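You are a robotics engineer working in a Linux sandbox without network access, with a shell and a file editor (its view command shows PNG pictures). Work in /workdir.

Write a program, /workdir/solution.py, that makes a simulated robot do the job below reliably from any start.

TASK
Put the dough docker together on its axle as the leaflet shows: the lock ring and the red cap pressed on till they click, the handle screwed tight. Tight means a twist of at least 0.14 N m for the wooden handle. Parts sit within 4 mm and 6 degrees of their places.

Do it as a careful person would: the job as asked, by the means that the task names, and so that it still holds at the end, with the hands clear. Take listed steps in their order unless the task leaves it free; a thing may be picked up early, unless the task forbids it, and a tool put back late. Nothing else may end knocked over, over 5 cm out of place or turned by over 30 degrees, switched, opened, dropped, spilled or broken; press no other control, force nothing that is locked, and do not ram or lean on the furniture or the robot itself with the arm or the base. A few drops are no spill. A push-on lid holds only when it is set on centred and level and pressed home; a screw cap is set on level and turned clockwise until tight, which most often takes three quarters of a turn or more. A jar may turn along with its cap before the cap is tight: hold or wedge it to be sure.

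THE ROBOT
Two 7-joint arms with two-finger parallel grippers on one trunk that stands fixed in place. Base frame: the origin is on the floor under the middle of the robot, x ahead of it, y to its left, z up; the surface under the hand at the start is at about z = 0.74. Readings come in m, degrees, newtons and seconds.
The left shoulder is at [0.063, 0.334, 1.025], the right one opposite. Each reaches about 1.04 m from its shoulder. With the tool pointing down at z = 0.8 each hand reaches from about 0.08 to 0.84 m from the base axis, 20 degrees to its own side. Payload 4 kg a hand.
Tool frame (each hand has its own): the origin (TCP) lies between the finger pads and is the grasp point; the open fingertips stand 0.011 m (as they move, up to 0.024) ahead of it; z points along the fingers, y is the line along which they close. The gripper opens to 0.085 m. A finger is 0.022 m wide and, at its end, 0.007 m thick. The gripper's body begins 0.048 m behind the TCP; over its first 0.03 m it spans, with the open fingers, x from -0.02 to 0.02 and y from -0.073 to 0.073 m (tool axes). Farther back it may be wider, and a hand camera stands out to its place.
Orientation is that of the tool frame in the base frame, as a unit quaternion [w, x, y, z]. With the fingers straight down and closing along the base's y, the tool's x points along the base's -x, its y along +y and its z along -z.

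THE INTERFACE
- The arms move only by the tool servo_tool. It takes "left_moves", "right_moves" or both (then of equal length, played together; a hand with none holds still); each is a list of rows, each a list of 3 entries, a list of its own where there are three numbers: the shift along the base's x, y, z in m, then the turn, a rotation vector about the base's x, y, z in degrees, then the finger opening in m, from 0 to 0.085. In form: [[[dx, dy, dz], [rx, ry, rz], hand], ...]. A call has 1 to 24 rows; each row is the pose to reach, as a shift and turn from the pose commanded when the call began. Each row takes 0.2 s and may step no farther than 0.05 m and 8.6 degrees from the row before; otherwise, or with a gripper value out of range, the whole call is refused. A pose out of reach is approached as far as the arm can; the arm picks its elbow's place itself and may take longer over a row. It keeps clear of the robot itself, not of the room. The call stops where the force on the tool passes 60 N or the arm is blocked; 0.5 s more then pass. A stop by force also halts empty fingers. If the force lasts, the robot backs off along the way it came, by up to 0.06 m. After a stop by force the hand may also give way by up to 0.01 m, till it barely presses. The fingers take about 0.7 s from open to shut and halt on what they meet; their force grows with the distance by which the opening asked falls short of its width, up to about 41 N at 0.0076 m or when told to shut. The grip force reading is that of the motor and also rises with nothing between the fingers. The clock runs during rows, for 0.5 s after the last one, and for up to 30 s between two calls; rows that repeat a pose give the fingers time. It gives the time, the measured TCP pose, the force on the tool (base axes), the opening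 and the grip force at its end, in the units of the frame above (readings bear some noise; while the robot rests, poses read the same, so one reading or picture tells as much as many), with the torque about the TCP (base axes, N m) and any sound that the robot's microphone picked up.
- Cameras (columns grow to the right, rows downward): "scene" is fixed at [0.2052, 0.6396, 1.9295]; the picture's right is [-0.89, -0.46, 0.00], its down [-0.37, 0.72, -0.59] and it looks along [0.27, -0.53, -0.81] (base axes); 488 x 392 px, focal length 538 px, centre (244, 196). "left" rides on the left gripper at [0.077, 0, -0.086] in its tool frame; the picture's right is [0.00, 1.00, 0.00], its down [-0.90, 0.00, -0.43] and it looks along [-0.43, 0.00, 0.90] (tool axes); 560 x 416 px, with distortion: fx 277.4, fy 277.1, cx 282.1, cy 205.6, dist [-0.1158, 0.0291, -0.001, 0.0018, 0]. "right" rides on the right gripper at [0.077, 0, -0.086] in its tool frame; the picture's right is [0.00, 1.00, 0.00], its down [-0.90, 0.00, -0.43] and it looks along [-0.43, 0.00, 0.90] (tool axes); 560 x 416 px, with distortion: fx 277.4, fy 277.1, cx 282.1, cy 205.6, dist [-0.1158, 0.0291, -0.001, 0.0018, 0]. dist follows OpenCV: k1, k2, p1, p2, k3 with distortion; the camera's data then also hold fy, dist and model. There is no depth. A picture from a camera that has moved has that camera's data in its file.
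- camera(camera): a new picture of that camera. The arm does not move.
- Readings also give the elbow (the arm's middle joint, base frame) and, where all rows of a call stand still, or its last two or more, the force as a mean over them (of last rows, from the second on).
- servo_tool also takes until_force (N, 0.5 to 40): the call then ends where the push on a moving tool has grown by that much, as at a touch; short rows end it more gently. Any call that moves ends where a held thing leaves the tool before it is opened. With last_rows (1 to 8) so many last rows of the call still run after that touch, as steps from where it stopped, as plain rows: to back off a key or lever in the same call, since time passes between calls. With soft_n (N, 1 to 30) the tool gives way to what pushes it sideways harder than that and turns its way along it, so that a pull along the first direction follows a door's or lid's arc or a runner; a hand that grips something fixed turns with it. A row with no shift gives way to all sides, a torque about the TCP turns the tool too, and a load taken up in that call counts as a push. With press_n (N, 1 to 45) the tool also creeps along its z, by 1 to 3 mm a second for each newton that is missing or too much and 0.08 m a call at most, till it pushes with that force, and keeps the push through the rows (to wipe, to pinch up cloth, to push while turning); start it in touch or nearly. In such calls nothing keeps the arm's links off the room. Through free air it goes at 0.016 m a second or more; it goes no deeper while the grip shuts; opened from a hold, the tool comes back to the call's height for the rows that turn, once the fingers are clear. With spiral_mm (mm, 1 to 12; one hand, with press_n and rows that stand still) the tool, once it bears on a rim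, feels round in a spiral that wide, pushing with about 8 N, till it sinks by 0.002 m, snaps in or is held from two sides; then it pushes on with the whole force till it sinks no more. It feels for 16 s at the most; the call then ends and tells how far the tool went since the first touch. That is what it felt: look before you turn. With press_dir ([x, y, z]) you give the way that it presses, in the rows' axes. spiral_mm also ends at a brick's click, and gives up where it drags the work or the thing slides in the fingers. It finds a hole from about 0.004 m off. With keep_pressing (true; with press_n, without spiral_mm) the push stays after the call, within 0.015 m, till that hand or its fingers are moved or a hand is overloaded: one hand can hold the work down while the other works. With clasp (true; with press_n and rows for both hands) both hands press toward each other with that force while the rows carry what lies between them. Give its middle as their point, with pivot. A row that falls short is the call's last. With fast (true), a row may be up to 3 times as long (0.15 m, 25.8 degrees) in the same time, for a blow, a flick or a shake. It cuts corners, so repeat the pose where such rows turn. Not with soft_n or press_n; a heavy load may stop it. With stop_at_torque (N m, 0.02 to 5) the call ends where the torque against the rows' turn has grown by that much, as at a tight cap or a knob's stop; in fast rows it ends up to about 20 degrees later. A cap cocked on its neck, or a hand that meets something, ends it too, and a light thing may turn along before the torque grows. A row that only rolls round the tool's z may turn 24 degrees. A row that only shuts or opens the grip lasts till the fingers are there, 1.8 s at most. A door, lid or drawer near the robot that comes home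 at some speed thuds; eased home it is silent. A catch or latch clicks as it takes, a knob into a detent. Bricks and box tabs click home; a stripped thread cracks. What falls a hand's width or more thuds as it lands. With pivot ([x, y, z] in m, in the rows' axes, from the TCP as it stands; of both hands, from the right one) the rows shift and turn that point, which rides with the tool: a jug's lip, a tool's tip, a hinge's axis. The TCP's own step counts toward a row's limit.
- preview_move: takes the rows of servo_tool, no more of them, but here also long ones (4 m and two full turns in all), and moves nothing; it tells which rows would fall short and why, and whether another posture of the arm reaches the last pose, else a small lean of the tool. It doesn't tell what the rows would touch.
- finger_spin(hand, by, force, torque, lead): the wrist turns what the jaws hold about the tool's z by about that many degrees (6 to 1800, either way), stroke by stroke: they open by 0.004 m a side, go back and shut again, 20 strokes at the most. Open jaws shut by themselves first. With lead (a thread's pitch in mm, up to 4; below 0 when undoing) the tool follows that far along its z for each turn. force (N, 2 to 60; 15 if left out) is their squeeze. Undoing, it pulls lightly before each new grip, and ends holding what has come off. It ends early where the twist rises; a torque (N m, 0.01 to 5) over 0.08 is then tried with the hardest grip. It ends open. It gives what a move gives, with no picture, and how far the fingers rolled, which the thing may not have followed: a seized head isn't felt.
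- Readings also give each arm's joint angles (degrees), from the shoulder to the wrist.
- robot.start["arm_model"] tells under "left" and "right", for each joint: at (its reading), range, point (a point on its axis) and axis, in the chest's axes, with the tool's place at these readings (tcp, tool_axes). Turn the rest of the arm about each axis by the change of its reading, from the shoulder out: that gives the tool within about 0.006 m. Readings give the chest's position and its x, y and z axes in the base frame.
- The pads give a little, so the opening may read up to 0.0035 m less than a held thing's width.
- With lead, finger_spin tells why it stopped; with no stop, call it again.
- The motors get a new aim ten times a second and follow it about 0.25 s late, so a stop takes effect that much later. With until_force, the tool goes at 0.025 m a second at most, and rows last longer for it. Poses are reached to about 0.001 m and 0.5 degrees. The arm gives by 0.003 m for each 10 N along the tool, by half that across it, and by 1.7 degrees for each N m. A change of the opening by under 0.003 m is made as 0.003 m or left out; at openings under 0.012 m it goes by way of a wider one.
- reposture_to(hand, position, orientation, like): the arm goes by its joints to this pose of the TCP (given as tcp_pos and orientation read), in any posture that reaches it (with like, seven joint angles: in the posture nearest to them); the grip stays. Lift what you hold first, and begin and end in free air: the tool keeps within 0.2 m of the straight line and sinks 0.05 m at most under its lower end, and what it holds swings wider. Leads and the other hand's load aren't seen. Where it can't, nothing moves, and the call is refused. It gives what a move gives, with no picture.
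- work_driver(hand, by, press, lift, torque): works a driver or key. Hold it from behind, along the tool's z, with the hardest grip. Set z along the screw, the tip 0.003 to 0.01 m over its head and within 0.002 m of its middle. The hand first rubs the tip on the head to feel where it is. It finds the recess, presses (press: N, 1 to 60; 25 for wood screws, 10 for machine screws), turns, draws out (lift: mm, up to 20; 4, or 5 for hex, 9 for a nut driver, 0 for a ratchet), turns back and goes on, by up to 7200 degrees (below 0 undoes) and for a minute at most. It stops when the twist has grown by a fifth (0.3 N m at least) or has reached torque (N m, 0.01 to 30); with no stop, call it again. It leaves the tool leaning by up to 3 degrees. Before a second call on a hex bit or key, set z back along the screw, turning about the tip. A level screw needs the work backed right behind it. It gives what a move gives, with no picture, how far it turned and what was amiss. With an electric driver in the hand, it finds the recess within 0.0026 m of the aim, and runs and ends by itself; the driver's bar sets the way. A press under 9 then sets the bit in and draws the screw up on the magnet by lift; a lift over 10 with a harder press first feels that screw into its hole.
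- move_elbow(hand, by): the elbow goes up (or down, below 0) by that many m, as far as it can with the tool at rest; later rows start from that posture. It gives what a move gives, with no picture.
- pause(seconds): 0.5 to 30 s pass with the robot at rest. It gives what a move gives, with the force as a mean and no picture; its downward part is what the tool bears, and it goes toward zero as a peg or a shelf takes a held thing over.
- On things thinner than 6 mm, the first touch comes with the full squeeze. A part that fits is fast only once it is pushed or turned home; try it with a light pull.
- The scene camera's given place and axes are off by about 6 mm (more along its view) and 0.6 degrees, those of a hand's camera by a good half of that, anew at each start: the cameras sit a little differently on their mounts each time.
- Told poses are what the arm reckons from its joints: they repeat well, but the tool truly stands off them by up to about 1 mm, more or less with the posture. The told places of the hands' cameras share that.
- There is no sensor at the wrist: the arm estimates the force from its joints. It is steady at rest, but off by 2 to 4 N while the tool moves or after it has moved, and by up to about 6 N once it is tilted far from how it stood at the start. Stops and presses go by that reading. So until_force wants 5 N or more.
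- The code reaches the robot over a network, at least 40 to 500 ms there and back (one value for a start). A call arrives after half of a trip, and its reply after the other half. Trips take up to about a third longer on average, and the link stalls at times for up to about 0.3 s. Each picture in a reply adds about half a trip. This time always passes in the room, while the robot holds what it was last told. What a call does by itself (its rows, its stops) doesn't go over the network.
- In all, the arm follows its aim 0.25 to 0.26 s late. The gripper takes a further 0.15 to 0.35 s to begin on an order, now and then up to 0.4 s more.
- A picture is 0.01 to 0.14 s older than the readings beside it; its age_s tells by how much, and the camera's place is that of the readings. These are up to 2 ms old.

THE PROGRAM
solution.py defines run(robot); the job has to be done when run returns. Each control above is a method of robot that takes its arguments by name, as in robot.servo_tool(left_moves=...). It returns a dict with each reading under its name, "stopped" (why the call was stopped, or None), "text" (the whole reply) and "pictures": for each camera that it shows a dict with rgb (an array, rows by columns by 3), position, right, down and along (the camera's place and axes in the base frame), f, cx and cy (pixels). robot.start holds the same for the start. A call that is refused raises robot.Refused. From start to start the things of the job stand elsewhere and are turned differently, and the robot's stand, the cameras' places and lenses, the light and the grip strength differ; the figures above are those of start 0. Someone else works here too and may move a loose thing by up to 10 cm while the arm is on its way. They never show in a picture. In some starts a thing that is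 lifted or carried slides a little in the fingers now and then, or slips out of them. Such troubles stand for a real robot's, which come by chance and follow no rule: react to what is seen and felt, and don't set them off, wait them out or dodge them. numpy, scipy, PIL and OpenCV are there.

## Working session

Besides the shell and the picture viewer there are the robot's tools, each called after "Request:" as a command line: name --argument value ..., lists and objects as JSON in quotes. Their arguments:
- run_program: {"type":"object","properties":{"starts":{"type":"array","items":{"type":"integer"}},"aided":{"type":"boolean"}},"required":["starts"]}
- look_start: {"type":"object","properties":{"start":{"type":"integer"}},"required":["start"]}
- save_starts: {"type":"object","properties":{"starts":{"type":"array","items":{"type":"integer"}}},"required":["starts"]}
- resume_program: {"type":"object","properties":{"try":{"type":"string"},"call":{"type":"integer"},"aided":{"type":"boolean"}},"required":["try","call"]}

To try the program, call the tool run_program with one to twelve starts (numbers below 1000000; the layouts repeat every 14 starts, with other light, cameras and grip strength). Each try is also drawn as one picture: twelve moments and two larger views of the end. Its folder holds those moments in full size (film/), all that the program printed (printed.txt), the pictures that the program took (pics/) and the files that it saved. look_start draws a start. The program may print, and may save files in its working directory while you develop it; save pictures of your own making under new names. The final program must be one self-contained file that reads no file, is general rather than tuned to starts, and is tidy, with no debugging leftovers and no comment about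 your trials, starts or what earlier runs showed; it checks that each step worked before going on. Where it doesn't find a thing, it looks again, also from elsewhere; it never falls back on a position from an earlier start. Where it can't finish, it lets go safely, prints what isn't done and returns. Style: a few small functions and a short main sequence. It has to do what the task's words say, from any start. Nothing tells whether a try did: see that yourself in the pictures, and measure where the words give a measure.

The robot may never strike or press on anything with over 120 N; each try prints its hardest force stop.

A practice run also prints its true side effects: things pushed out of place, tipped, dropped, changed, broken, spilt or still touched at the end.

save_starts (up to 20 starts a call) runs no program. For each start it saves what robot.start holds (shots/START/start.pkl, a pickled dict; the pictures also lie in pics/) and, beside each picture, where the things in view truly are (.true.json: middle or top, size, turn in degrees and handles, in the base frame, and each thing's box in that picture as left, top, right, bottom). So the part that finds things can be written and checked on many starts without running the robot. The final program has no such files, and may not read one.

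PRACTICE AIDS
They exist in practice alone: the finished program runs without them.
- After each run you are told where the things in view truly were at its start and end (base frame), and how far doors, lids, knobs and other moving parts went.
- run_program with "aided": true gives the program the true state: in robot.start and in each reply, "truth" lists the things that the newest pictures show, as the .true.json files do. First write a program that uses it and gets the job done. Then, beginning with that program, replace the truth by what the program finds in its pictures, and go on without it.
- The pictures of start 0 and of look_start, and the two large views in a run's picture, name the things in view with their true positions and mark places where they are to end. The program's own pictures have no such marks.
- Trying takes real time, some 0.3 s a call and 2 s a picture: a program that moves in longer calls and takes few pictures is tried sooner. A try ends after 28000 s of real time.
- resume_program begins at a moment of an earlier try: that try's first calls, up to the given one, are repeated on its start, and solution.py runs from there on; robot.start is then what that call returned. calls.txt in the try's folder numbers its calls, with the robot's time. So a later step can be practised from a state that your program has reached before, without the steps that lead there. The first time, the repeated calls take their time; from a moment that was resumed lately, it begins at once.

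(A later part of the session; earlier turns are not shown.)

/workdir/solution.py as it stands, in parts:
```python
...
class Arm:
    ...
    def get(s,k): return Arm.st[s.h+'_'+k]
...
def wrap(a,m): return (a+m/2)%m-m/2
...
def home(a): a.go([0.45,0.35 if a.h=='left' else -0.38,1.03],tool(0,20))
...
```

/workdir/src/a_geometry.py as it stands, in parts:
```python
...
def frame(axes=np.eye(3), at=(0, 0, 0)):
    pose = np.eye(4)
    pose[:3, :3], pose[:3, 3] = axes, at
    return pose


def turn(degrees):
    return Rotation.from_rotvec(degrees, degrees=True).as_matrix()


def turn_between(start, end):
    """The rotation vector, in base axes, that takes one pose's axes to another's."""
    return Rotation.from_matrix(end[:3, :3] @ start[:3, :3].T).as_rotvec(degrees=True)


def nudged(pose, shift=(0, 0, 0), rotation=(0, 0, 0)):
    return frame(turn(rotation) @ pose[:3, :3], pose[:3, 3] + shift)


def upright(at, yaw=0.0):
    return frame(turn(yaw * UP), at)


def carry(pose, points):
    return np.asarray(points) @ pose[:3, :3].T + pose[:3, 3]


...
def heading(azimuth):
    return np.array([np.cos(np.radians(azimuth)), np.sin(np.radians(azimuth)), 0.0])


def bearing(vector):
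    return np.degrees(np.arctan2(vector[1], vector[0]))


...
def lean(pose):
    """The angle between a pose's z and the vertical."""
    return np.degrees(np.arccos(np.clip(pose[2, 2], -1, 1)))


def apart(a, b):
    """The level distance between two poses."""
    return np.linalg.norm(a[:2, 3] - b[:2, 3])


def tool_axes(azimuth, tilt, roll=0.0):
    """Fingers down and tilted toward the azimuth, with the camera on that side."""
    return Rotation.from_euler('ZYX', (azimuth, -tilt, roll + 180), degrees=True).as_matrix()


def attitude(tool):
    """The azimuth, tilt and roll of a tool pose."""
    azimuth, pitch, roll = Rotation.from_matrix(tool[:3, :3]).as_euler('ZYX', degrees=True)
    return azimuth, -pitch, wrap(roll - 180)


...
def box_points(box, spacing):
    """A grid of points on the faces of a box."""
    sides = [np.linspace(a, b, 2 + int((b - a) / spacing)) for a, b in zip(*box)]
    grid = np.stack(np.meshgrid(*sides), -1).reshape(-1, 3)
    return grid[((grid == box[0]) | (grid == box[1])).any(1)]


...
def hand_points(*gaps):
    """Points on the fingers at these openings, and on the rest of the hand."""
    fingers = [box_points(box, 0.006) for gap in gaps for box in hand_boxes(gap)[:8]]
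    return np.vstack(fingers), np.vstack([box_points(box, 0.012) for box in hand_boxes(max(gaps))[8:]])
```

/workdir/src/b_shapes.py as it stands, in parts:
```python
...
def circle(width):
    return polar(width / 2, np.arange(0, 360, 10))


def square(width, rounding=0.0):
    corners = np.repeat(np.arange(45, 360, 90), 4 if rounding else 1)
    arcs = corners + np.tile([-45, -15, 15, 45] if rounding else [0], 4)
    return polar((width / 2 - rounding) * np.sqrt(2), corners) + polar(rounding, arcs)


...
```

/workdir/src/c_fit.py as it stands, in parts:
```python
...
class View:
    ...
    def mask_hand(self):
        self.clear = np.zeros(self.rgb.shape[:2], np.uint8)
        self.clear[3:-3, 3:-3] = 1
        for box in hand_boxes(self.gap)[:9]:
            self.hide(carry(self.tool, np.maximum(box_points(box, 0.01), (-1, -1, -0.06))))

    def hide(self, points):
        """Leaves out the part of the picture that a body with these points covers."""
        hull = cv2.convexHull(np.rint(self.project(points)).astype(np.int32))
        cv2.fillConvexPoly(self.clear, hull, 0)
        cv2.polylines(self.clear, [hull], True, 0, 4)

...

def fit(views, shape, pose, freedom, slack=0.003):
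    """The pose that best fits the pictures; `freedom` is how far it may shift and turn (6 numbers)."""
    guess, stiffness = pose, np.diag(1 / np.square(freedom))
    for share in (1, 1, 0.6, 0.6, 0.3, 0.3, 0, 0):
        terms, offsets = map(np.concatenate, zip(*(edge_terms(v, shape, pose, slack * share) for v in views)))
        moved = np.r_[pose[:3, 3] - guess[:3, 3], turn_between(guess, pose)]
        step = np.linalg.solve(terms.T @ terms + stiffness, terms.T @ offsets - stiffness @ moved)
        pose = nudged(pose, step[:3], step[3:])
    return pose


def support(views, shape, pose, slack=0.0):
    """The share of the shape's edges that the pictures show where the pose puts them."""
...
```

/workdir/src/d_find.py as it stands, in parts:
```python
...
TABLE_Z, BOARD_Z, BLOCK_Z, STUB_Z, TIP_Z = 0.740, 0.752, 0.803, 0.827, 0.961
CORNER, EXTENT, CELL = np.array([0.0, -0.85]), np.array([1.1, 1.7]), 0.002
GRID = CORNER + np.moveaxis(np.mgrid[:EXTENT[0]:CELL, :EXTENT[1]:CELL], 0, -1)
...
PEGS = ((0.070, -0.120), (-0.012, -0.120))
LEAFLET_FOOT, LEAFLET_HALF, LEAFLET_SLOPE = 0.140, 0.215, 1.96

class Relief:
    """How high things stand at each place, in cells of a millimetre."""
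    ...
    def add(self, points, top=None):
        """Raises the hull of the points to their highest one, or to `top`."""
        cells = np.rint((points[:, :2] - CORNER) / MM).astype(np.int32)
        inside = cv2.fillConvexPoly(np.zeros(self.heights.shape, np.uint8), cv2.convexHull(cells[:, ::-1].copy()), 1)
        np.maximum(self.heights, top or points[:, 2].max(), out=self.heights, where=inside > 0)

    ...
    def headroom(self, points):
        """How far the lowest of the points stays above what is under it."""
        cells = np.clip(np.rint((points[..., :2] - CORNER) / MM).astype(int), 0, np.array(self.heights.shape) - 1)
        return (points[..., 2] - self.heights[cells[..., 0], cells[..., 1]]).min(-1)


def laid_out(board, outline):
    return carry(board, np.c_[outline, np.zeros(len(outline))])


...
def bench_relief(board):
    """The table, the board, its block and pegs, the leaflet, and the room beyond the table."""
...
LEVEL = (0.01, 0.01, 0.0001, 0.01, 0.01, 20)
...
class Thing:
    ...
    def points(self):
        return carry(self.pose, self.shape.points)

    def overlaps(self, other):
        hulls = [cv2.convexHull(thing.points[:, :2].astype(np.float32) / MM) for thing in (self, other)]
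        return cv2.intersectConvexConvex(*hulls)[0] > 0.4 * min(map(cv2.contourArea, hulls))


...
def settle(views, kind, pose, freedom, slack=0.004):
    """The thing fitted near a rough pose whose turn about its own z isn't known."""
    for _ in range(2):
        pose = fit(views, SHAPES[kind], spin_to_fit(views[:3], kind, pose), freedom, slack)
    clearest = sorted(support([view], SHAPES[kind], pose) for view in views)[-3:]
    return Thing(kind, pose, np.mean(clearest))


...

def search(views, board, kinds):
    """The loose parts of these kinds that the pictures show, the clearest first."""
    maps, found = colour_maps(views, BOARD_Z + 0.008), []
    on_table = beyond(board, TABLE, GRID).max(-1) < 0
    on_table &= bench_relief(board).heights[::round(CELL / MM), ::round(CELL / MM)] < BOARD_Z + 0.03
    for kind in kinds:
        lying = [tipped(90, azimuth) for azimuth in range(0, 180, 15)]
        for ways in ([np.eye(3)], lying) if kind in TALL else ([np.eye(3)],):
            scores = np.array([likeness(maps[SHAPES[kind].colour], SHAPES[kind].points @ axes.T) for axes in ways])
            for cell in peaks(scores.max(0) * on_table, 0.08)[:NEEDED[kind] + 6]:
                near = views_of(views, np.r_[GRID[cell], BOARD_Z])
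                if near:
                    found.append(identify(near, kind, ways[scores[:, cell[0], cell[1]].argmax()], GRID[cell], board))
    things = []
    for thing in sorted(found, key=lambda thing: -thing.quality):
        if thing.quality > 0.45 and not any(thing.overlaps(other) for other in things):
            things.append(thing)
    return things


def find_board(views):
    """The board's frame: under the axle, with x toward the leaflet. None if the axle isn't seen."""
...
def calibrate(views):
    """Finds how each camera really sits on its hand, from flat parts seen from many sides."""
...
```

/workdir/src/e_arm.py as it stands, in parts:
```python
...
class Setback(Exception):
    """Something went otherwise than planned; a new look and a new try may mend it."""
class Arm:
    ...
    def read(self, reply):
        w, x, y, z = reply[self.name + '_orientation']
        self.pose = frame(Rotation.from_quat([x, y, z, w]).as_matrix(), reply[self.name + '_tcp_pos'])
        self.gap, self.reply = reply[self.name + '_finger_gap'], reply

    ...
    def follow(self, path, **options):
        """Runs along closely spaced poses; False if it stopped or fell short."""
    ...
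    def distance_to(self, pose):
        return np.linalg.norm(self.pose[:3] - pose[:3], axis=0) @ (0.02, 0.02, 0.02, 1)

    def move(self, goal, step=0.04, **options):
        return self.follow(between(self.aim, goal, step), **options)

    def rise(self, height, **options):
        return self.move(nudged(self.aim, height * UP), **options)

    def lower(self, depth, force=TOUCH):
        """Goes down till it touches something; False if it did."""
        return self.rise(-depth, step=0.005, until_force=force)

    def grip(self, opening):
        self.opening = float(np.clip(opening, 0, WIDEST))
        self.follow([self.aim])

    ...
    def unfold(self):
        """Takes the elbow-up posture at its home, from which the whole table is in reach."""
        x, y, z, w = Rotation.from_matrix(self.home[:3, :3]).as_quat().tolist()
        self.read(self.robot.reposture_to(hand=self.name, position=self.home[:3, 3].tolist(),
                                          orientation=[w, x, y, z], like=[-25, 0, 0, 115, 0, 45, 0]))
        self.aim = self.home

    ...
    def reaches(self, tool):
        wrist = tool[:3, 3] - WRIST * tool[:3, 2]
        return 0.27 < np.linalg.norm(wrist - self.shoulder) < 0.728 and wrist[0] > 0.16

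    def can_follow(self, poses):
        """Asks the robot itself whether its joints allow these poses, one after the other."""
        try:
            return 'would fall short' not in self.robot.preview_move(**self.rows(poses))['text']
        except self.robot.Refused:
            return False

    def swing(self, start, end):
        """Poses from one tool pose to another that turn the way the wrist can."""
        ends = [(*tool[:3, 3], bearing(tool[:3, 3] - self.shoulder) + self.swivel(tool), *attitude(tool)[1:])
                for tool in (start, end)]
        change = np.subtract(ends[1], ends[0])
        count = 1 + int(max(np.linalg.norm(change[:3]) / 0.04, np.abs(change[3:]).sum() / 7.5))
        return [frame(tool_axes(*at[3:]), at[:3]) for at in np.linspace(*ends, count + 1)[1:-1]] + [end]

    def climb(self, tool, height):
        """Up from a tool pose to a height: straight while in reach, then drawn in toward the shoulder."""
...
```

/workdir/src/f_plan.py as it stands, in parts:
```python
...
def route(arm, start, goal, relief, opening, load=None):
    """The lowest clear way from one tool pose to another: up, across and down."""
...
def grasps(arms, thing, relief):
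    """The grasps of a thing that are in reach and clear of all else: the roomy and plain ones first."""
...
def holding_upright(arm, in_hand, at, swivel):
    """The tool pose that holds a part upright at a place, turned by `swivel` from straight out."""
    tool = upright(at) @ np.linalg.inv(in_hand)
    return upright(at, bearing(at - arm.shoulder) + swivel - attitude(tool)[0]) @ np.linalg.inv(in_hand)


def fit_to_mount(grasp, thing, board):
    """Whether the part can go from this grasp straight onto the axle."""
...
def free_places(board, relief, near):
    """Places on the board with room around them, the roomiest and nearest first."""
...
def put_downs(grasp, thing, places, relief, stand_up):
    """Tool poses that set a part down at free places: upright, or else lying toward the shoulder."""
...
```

```bash
cd /workdir && sed -i 's/= 0.140, 0.215, 1.96/= 0.141, 0.211, 1.96/' src/d_find.py && python3 - <<'E'
s=open('src/c_fit.py').read()
s=s.replace('''def fit(views, shape, pose, freedom, slack=0.003):
    """The pose that best fits the pictures; `freedom` is how far it may shift and turn (6 numbers)."""
    guess, stiffness = pose, np.diag(1 / np.square(freedom))
''','''def fit(views, shape, pose, freedom, slack=0.003, azimuth=0.0):
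    """The pose that best fits the pictures.

    `freedom` is how far it may shift along and turn about the azimuth, the side and the vertical."""
    ways = np.kron(np.eye(2), turn(azimuth * UP)) / freedom
    guess, stiffness = pose, ways @ ways.T
''')
open('src/c_fit.py','w').write(s)
E
cat > src/g_job.py <<'E'
# ---------------------------------------------------------------- looking and fetching

# Where the left hand looks over the table from (x, y, z, azimuth, tilt); the right one mirrors it.
LOOKOUTS = ((0.58, 0.32, 1.08, 0, 20), (0.60, 0.16, 1.04, -65, 25), (0.58, 0.05, 1.08, 0, 20),
            (0.56, 0.10, 1.06, 55, 25), (0.42, 0.15, 1.02, -10, 35))


class Workplace:
    """The two arms, and what is known of the board, the loose parts and the parts on the axle."""

    def __init__(self, robot):
        self.arms = [Arm(robot, 'left'), Arm(robot, 'right')]
        self.board = self.bench = self.axle = None
        self.loose, self.stack = [], []

    def relief(self, without=None, finished=False):
        """All that stands on the table; with `finished`, as if the docker were complete."""
        if self.board is None:
            return Relief()
        relief = Relief(self.bench.heights.copy())
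        relief.add(laid_out(self.board, circle(0.012)), TIP_Z)
        for thing in self.loose + self.stack:
            if thing is not without:
                relief.add(thing.points)
        if finished:
            relief.add(laid_out(self.board, circle(0.060)), POST_Z)
            relief.add(laid_out(self.board, circle(0.036)), STEPS[-1][1] + 0.01)
        return relief

    def wanted(self, kind):
        return NEEDED[kind] - sum(thing.kind == kind for thing in self.stack)

    def travel(self, arm, goal):
        path = route(arm, arm.aim, goal, self.relief(), arm.opening, arm.load)
        if path is None:
            raise Setback('no clear way for the hand')
        if not arm.follow(path):
            raise Setback(arm.reply['stopped'] or 'the arm fell short')

    def go(self, arm, goal):
        """Moves a hand to a pose, after the other one has gone out of its way."""
        for other in self.arms:
            if other is not arm and other.distance_to(other.home) > 0.01:
                self.travel(other, other.home)
        self.travel(arm, goal)

    def look(self, arm):
        """A picture for finding loose parts: what the block and the axle cover is left out."""
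        view = arm.look()
        if self.board is not None:
            view.hide(carry(self.board, box_points(np.array([(-0.032, -0.032, 0), (0.032, 0.032, 0.05)]), 1)))
            view.hide(np.vstack([np.r_[self.board[:2, 3], z] + 0.004 * np.r_[np.eye(3), -np.eye(3)] for z in (BLOCK_Z, TIP_Z)]))
            for thing in self.stack:
                view.hide(thing.points)
        return view

    def look_from(self, arm, tools):
        """Pictures from those of the poses that are in reach and clear."""
        relief, hand = self.relief().grown(0.02), np.vstack(hand_points(WIDEST))
        views = []
        for tool in tools:
            tool = arm.climb(tool, tool[2, 3] + max(0, 0.025 - relief.headroom(carry(tool, hand))))[-1]
            if arm.reaches(tool) and relief.headroom(carry(tool, hand)) > 0.02:
                self.go(arm, tool)
                views.append(self.look(arm))
        return views

    def survey(self, shift=(0, 0, 0)):
        return [view for arm in self.arms for view in self.look_from(arm, [
            frame(tool_axes(azimuth * arm.side, tilt), np.add((x, y * arm.side, z), shift))
            for x, y, z, azimuth, tilt in LOOKOUTS])]

    def note(self, found, kept=()):
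        """Takes newly found parts, and as many of those known before as are still wanted."""
        known = [old for old in kept if not any(old.overlaps(new) for new in found)]
        ranked = sorted(found + known, key=lambda thing: -thing.quality)
        self.loose = [thing for kind in NEEDED for thing in [t for t in ranked if t.kind == kind][:self.wanted(kind)]]
        log('loose', [(t.kind, t.pose[:3, 3].round(3).tolist(), round(lean(t.pose)), round(t.quality, 2)) for t in found if t in self.loose])  #D

    def missing(self):
        return [kind for kind in NEEDED if sum(thing.kind == kind for thing in self.loose) < self.wanted(kind)]

    def look_everywhere(self, shift=(0, 0, 0)):
        self.note(search(self.survey(shift), self.board, [kind for kind in NEEDED if self.wanted(kind)]))

    def look_around(self, at, kinds):
        """Looks at a place from three sides and notes the parts of these kinds around it."""
        arm = min(self.arms, key=lambda arm: np.linalg.norm(at - arm.shoulder))
        outward, tools = bearing(at - arm.shoulder), []
        for swivel, back in ((-35, 0.11), (0, 0.04), (35, 0.11)):
            tool = frame(tool_axes(outward + swivel, 25), (*(at - back * heading(outward + swivel))[:2], 0.80))
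            tools.append(arm.climb(tool, 0.88)[-1])
        found = search(self.look_from(arm, tools), self.board, kinds, around=at)
        self.note(found, self.loose)

    def begin(self):
        """Brings the arms into posture, and finds the cameras' errors, the board and the parts."""
        for arm in self.arms:
            arm.move(frame(arm.aim[:3, :3], arm.home[:3, 3] + 0.04 * UP))
            arm.unfold()
        views = []
        for shift in SHIFTS:
            views += self.survey(shift)
            calibrate(views)
            self.board = find_board(views)
            if self.board is not None:
                self.bench, self.axle = bench_relief(self.board), upright((*self.board[:2, 3], TIP_Z))
                return self.note(search(views, self.board, NEEDED))
        raise Setback('the axle was not found')

    def plan_direct(self, thing, finished=False):
        """A grasp from which the part can go straight onto the axle."""
        options = (g for g in grasps(self.arms, thing, self.relief(thing, finished)) if fit_to_mount(g, thing, self.board))
        return next((g for g in itertools.islice(options, 12) if self.allows(g.arm, g.tool)), None)

    def plan_relay(self, thing):
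        """A grasp, and a pose to put the part down: upright if that can be done, else nearer to hand."""
        relief = self.relief(thing)
        places, grown = free_places(self.board, relief, thing.pose[:3, 3]), relief.grown(0.008)
        options = list(itertools.islice(grasps(self.arms, thing, relief), 400))
        for stand_up in (True, False):
            pairs = ((g, tool) for g in options for tool in itertools.islice(put_downs(g, thing, places, grown, stand_up), 2))
            for grasp, grasp.put_down in itertools.islice(pairs, 12):
                if self.allows(grasp.arm, grasp.tool, grasp.put_down):
                    return grasp
        return None

    def allows(self, arm, *tools):
        """Whether the arm's joints allow a visit to these poses."""
        poses = [arm.aim]
        for tool in tools:
            above = arm.climb(tool, tool[2, 3] + 0.06)[-1]
            poses += arm.swing(poses[-1], above)[::-6][::-1] + [tool, above]
        return arm.can_follow(poses[1:25])

    def confirm(self, thing, grasp):
        """Looks at a part from just above its grasp, and corrects its place."""
        arm = grasp.arm
        arm.opening = grasp.opening
        self.go(arm, arm.climb(grasp.tool, grasp.tool[2, 3] + 0.07)[-1])
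        view = self.look(arm)
        poses = [thing.pose] + [thing.pose @ frame(turn([180, 0, 0]), -0.007 * UP)] * (thing.kind == 'handle' and lean(thing.pose) > 45)
        fits = [fit([view], thing.shape, pose, LEVEL, 0.004) for pose in poses]
        pose = max(fits, key=lambda pose: support([view], thing.shape, pose))
        log('confirm', thing.kind, (pose[:3, 3] - thing.pose[:3, 3]) * 1000, turn_between(thing.pose, pose).round(1), [round(support([view], thing.shape, p), 2) for p in fits])  #D
        keep(view, 'hover', [(thing.kind, pose)])  #D
        if support([view], thing.shape, pose) < 0.4:
            self.lose(thing)
            raise Setback(f'the {thing.kind} is not where it was')
        thing.pose = pose

    def lose(self, thing):
        if thing in self.loose:
            self.loose.remove(thing)
        self.lost = thing

    def pick(self, thing, grasp):
        arm, above = grasp.arm, 0.05 if thing.kind in TALL else 0.03
        arm.opening = grasp.opening
        self.go(arm, nudged(grasp.tool, above * UP))
        if not arm.lower(above):
            log('touched', (arm.pose[2, 3] - grasp.tool[2, 3]) * 1000)  #D
            if arm.pose[2, 3] > grasp.tool[2, 3] + 0.002:
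                self.lose(thing)
                raise Setback(f'the fingers met something over the {thing.kind}')
            arm.rise(0.001)
        grasp.in_hand = np.linalg.inv(arm.pose) @ thing.pose
        arm.grip(grasp.width - 0.012)
        say(arm, 'picked ' + thing.kind)  #D
        self.lose(thing)
        if abs(arm.gap - grasp.width) > 0.0045:
            arm.grip(grasp.opening)
            raise Setback(f'the fingers missed the {thing.kind}')
        grasp.in_hand[1, 3] = 0
        arm.load = carry(grasp.in_hand, thing.shape.points[::5])

    def relay(self, thing, grasp):
        """Takes a part up and puts it down where and how it is easier to take."""
        arm = grasp.arm
        self.pick(thing, grasp)
        self.go(arm, nudged(grasp.put_down, 0.015 * UP))
        arm.lower(0.0155)
        placed = Thing(thing.kind, arm.pose @ grasp.in_hand, 0)
        say(arm, 'put down')  #D
        arm.load = None
        arm.grip(grasp.width + 0.02)
        self.loose.append(placed)
        arm.follow(arm.climb(arm.aim, arm.aim[2, 3] + 0.05))
        self.look_around(placed.pose[:3, 3], [thing.kind])


E
python3 - <<'E'
s=open('/workdir/src/d_find.py').read()
s=s.replace("def search(views, board, kinds):","def search(views, board, kinds, around=None):")
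s=s.replace("""    for kind in kinds:
        lying =""","""    if around is not None:
        on_table &= np.linalg.norm(GRID - around[:2], axis=-1) < 0.14
    for kind in kinds:
        lying =""")
s=s.replace("CORNER, EXTENT","""POST_Z = 0.940  # the top of the mounted core
# The leaflet's order, and the height at which each part's lower face ends.
STEPS = [('collar', STUB_Z), ('core', 0.835), ('wheel', 0.840), ('spacer', 0.850), ('wheel', 0.860),
         ('spacer', 0.870), ('wheel', 0.880), ('spacer', 0.890), ('wheel', 0.900), ('spacer', 0.910),
         ('wheel', 0.920), ('lock ring', 0.930), ('collar', POST_Z), ('handle', 0.948), ('cap', 1.018)]
CORNER, EXTENT""",1)
open('/workdir/src/d_find.py','w').write(s)
s=open('/workdir/src/g_job.py').read()
s=s.replace("\n\n\nclass Workplace","\nSHIFTS = ((0, 0, 0), (-0.08, 0.04, -0.02), (-0.03, -0.05, 0.02))\n\n\nclass Workplace")
open('/workdir/src/g_job.py','w').write(s)
E
cat > src/h_mount.py <<'E'
# ---------------------------------------------------------------- mounting

SQUARE_HOLED = ('wheel', 'spacer', 'lock ring')
HELD = (0.003, 0.0005, 0.00005, 0.02, 0.1, 10)


def over_axle(arm, kind, in_hand, target, bottom):
    """The tool pose that holds a part on the target's axis, its square in line, its lower face at a height."""
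    at = np.r_[target[:2, 3], bottom + SHAPES[kind].height / 2]
    tool = holding_upright(arm, in_hand, at, 0)
    if kind in SQUARE_HOLED:
        tool = holding_upright(arm, in_hand, at, wrap(bearing(target[:, 0]) - bearing((tool @ in_hand)[:, 0]), 90))
    return tool


def sight(place, grasp, kind):
    """Holds a part just short of the axle, and measures it and what it goes onto in one picture."""
    arm, shape = grasp.arm, SHAPES[kind]
    name, z = ('post', POST_Z) if kind in SQUARE_HOLED else ('tip', TIP_Z)
    tool = over_axle(arm, kind, grasp.in_hand, place.axle, TIP_Z + 0.015)
    azimuth = attitude(tool)[0]
    place.go(arm, nudged(tool, -(shape.radius + 0.024) * heading(azimuth)))
    view = arm.look()
    guess = arm.pose @ grasp.in_hand
    held = fit([view], shape, guess, HELD, 0.003, azimuth)
    free = fit([view], shape, held, (0.003, 0.001, 0.003, 0.02, 5, 10), 0.002, azimuth)  #D
    view.hide(carry(held, shape.points))
    target = settle([view], name, frame(place.axle[:3, :3], (*place.axle[:2, 3], z)), LEVEL, 0.003)
    view.mask_hand()
    log('sight', kind, 'held', (turn(-azimuth * UP) @ (held[:3, 3] - guess[:3, 3]) * 1000).round(1), turn_between(guess, held).round(1), round(support([view], shape, held), 2), 'free', (turn(-azimuth * UP) @ (free[:3, 3] - guess[:3, 3]) * 1000).round(1), (turn(-azimuth * UP) @ turn_between(guess, free)).round(1), round(support([view], shape, free), 2), 'target', target.pose[:2, 3].round(4), round(bearing(target.pose[:, 0]), 1), round(target.quality, 2))  #D
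    keep(view, 'sight', [(kind, held), (name, target.pose)])  #D
    grasp.in_hand = np.linalg.inv(arm.pose) @ held
    place.axle = target.pose


def bottom_of(grasp, kind):
    return (grasp.arm.pose @ grasp.in_hand)[2, 3] - SHAPES[kind].height / 2


def thread(place, grasp, kind, seat):
    """Lowers a held part onto the axle, till it is well past the point where it could catch."""
    arm, entry = grasp.arm, POST_Z if kind in SQUARE_HOLED else TIP_Z
    for attempt in range(6):
        sight(place, grasp, kind)
        arm.move(over_axle(arm, kind, grasp.in_hand, place.axle, TIP_Z + 0.008))
        arm.lower(TIP_Z + 0.008 - max(seat, entry - 0.03))
        say(arm, f'  try {attempt} bottom {bottom_of(grasp, kind):.4f} off {(((arm.pose @ grasp.in_hand)[:2, 3] - place.axle[:2, 3]) * 1000).round(1)}')  #D
        if bottom_of(grasp, kind) < entry - 0.005:
            return
        arm.rise(TIP_Z + 0.02 - bottom_of(grasp, kind))
    raise Setback(f'the {kind} would not go on')


E
cat > hooks.py <<'E'
# ---- dev hooks
import pickle, time
np.set_printoptions(precision=4, suppress=True, linewidth=250)
DEV = dict(n=0, calls=0, last=None, truth={})
def log(*a): print(f"[{DEV['calls']}]", *a)
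def say(arm, t=''):
    r = arm.reply; n = arm.name
    extra = {k: v for k, v in r.items() if not k.startswith(('left', 'right', 'chest', 'stopped')) and k not in ('t', 'text', 'truth', 'pictures', 'arm_model')}
    log(t, n[0], 't', r['t'], 'z %.4f' % arm.pose[2, 3], 'err', ((arm.pose - arm.aim)[:3, 3] * 1000).round(1), 'att', np.round(attitude(arm.pose)), 'F', r[n + '_force'], 'M', r[n + '_moment'], 'Mz %.2f' % (arm.pose[:3, 2] @ r[n + '_moment']), 'gap', arm.gap, 'q', np.round(r[n + '_joint angles']).astype(int).tolist(), (r['stopped'] or '')[:70], extra or '')
def keep(view, tag, items=()):
    DEV['n'] += 1
    pickle.dump(dict(pic=view.lens, tool=view.tool, gap=view.gap, err=view.arm.mount_error, hand=view.arm.name, items=items, clear=np.packbits(view.clear)), open(f"{DEV['calls']:04d}_{tag}.pkl", 'wb'))
class Counting:
    def __init__(s, robot): s.r = robot
    def __getattr__(s, k):
        f = getattr(s.r, k)
        if k in ('start', 'Refused'): return f
        def call(**kw):
            DEV['calls'] += 1; DEV['last'] = r = f(**kw)
            if 'fall short' in r.get('text', '') : log('preview:', r['text'][:160].replace('\n', ' '))
            return r
        return call
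def truth(*names):
    for t in (DEV['last'] or {}).get('truth', []):
        if t['name'] in names or (not names and t['centre'][2] > 0.82): log('   truth', t['name'], t['centre'], t['yaw'], t['tilt'], t['foot_top_z'])
def checkpoint(place, name, **more):
    st = dict(board=place.board, axle=place.axle, loose=[(t.kind, t.pose, t.quality) for t in place.loose], stack=[(t.kind, t.pose, t.quality) for t in place.stack], arms=[(a.aim, a.opening, a.load, a.mount_error) for a in place.arms], calls=DEV['calls'], **more)
    pickle.dump(st, open(f'cp_{name}.pkl', 'wb')); log('checkpoint', name)
def restore(place, st):
    place.board, place.axle = st['board'], st['axle']; place.bench = bench_relief(place.board); DEV['calls'] = st['calls']
    place.loose, place.stack = [[Thing(*t) for t in st[k]] for k in ('loose', 'stack')]
    for a, v in zip(place.arms, st['arms']): a.aim, a.opening, a.load, a.mount_error = v
    return st
E
cat > build.py <<'E'
import glob,sys,pickle,base64,re
# build.py final | build.py exp.py [checkpoint.pkl]
src=''.join(open(f).read() for f in sorted(glob.glob('/workdir/src/*.py')))
if sys.argv[1]=='final':
    src=''.join(l for l in src.splitlines(True) if not l.rstrip().endswith('#D'))
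    src=src.rstrip()+'\n'
else:
    src+='\n'+open('hooks.py').read()
    if len(sys.argv)>2:
        b=open(sys.argv[2],'rb').read(); print('resume at call',pickle.loads(b)['calls'])
        src+=f'import base64\nSTATE=pickle.loads(base64.b64decode({base64.b64encode(b)!r}))\n'
    src+=open(sys.argv[1]).read()
compile(src,'solution.py','exec'); open('solution.py','w').write(src); print(len(src.splitlines()),'lines')
E
cat > x1.py <<'E'
def run(robot):
    place = Workplace(Counting(robot)); t0=time.time()
    place.begin(); log('begun', time.time()-t0); checkpoint(place,'begun')
    for i,(kind, seat) in enumerate(STEPS[:11]):
        for k in range(3):
            things = sorted([t for t in place.loose if t.kind == kind], key=lambda t: apart(t.pose, place.board))
            thing, grasp = next(((t, g) for t in things for g in [place.plan_direct(t)] if g), (things[0], None))
            if grasp: break
            grasp = place.plan_relay(thing); place.confirm(thing, grasp); place.relay(thing, place.plan_relay(thing))
        place.confirm(thing, grasp); grasp = place.plan_direct(thing); place.pick(thing, grasp)
        arm = grasp.arm
        thread(place, grasp, kind, seat)
        arm.lower(bottom_of(grasp, kind) - max(seat, 0.895 if kind != 'core' else 0)); say(arm, f'  low {bottom_of(grasp, kind):.4f}')
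        arm.load = None; arm.grip(grasp.width + 0.014)
        pose = arm.pose @ grasp.in_hand
        place.stack.append(Thing(kind, upright((*place.axle[:2, 3], seat + SHAPES[kind].height / 2), bearing(pose[:, 0])), 1))
        if kind == 'core': place.axle = place.stack[-1].pose
        arm.rise(1.0 - arm.aim[2, 3])
        az = attitude(arm.aim)[0]
        arm.move(nudged(arm.aim, -0.07 * heading(az))); v = arm.look(); keep(v, 'after', [(kind, place.stack[-1].pose)])
        truth(); log('done', kind, round(time.time()-t0))
    checkpoint(place,'stack')
E
python3 build.py x1.py
```

```text
1160 lines
```

Request:
run_program --starts '[1]' --aided true

```text
start 1: the program crashed; ended at 283 s after 124 calls; force stops 0; side effects: dk wheel4 is still touched; picture: runs/010_start1/film.png
truly, at the start (base frame, m): brass collar middle [0.502, -0.376, 0.756], turned -139.0 degrees; brass collar middle [0.503, -0.208, 0.756], turned -109.0 degrees; square core middle [0.723, -0.221, 0.805], turned -137.0 degrees; spiked wheel middle [0.727, -0.004, 0.757], turned -57.0 degrees; spacer ring middle [0.587, -0.08, 0.757], turned -10.0 degrees; spiked wheel middle [0.713, 0.157, 0.757], turned -92.0 degrees; spacer ring middle [0.565, -0.415, 0.757], turned -142.0 degrees; spiked wheel middle [0.76, 0.264, 0.757], turned 127.0 degrees; spacer ring middle [0.661, -0.23, 0.757], turned -109.0 degrees; spiked wheel middle [0.614, 0.089, 0.757], turned 125.0 degrees; spacer ring middle [0.694, -0.339, 0.757], turned -51.0 degrees; spiked wheel middle [0.617, 0.2, 0.757], turned -93.0 degrees; lock ring middle [0.604, 0.304, 0.756], turned 74.0 degrees; wooden handle middle [0.572, -0.232, 0.764], turned 34.0 degrees; handle cap middle [0.516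, -0.102, 0.76], turned -161.0 degrees; docker axle middle [0.639, -0.065, 0.856], turned -92.0 degrees
truly, at the end (base frame, m): brass collar middle [0.502, -0.376, 0.756], turned -139.0 degrees; brass collar middle [0.638, -0.065, 0.831], turned -112.0 degrees; square core middle [0.638, -0.066, 0.888], turned -155.0 degrees; spiked wheel middle [0.639, -0.065, 0.845], turned -65.0 degrees; spacer ring middle [0.587, -0.08, 0.757], turned -10.0 degrees; spiked wheel middle [0.713, 0.157, 0.757], turned -92.0 degrees; spacer ring middle [0.565, -0.415, 0.757], turned -142.0 degrees; spiked wheel middle [0.76, 0.264, 0.757], turned 127.0 degrees; spacer ring middle [0.639, -0.066, 0.855], turned -65.0 degrees; spiked wheel middle [0.599, -0.016, 0.997], turned 117.0 degrees; spacer ring middle [0.694, -0.339, 0.757], turned -51.0 degrees; spiked wheel middle [0.617, 0.2, 0.757], turned -93.0 degrees; lock ring middle [0.604, 0.304, 0.756], turned 74.0 degrees; wooden handle middle [0.572, -0.232, 0.764], turned 34.0 degrees; handle cap middle [0.516, -0.102, 0.76], turned -161.0 degrees; docker axle middle [0.638, -0.065, 0.856], turned -92.0 degrees
66, 0.888] -155.0 0 [0.835, 0.94]
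[97]    truth spiked wheel [0.639, -0.065, 0.845] -66.0 0 [0.84, 0.85]
[97]    truth docker axle [0.638, -0.065, 0.856] -92.0 0 [0.752, 0.961]
[97] done wheel 251
[101] confirm spacer [-0.6497 -0.4149 -0.008 ] [-0.   0.  -0.7] [np.float64(0.79)]
[105] picked spacer r t 246.8 z 0.7796 err [ 0.7 -0.3  0.1] att [11. 22.  0.] F [2.7, -0.2, 3.3] M [0.21, 0.49, 0.1] Mz 0.02 gap 0.0317 q [17, 46, 13, 98, -34, 17, 32]  
[108] sight spacer held [-1.   0.5 -0. ] [ 0.  -0.   0.5] 0.85 free [-1.6  0.6 -2.2] [0.  0.4 0.8] 0.97 target [ 0.6374 -0.067 ] 24.8 0.96
[110]   try 0 bottom 0.9097 off [-0.   0.2] r t 257.2 z 0.9367 err [-0.   0.2 -0.3] att [54. 22.  0.] F [2.0, -2.4, 1.7] M [0.39, 0.35, 0.31] Mz -0.10 gap 0.0317 q [25, 37, 12, 79, -28, 50, 53]  
[111]   low 0.8947 r t 258.5 z 0.9217 err [-0.4 -0.6 -0.6] att [55. 22.  0.] F [1.9, -2.3, 3.2] M [0.26, 0.56, 0.43] Mz -0.17 gap 0.0317 q [24, 38, 11, 80, -28, 48, 54]  
[115]    truth brass collar [0.638, -0.065, 0.831] -112.0 0 [0.827, 0.835]
[115]    truth square core [0.638, -0.066, 0.888] -155.0 0 [0.835, 0.94]
[115]    truth spiked wheel [0.639, -0.065, 0.845] -65.0 0 [0.84, 0.85]
[115]    truth spacer ring [0.639, -0.066, 0.855] -65.0 0 [0.85, 0.86]
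[115]    truth docker axle [0.638, -0.065, 0.856] -92.0 0 [0.752, 0.961]
[115] done spacer 293
[119] confirm wheel [ 0.0364  0.6155 -0.0128] [-0.  -0.   0.1] [np.float64(0.93)]
[123] picked wheel l t 277.7 z 0.7760 err [-0.1 -0.1  0. ] att [-25.  22.   0.] F [0.1, -0.3, -0.6] M [0.14, 0.04, 0.02] Mz 0.02 gap 0.056 q [173, -56, 134, 99, 77, 34, -57]  
Traceback (most recent call last):
  File "solution.py", line 1150, in run
    thread(place, grasp, kind, seat)
    ~~~~~~^^^^^^^^^^^^^^^^^^^^^^^^^^
  File "solution.py", line 1095, in thread
    sight(place, grasp, kind)
    ~~~~~^^^^^^^^^^^^^^^^^^^^
  File "solution.py", line 1073, in sight
    place.go(arm, nudged(tool, -(shape.radius + 0.024) * heading(azimuth)))
    ~~~~~~~~^^^^^^^^^^^^^^^^^^^^^^^^^^^^^^^^^^^^^^^^^^^^^^^^^^^^^^^^^^^^^^^
  File "solution.py", line 905, in go
    self.travel(arm, goal)
    ~~~~~~~~~~~^^^^^^^^^^^
  File "solution.py", line 898, in travel
    raise Setback(arm.reply['stopped'] or 'the arm fell short')
<run_path>.Setback: the arm fell short
```

```bash
cd /workdir && ls && wc -l src/*
```

```text
build.py
cal.pkl
collect.py
dev.py
found.pkl
handpic.py
hooks.py
kin.py
lib0.py
lib1.py
mont.py
o1.txt
o2.txt
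pics
runs
shots
solution.py
src
start0
t1.py
t2.py
t3.py
t4.py
t5.py
t5b.py
t6.py
t7.py
t8.py
t9.py
tab.py
up.py
v
x1.py
  129 src/a_geometry.py
   98 src/b_shapes.py
  121 src/c_fit.py
  255 src/d_find.py
  107 src/e_arm.py
  149 src/f_plan.py
  192 src/g_job.py
   53 src/h_mount.py
 1104 total
```

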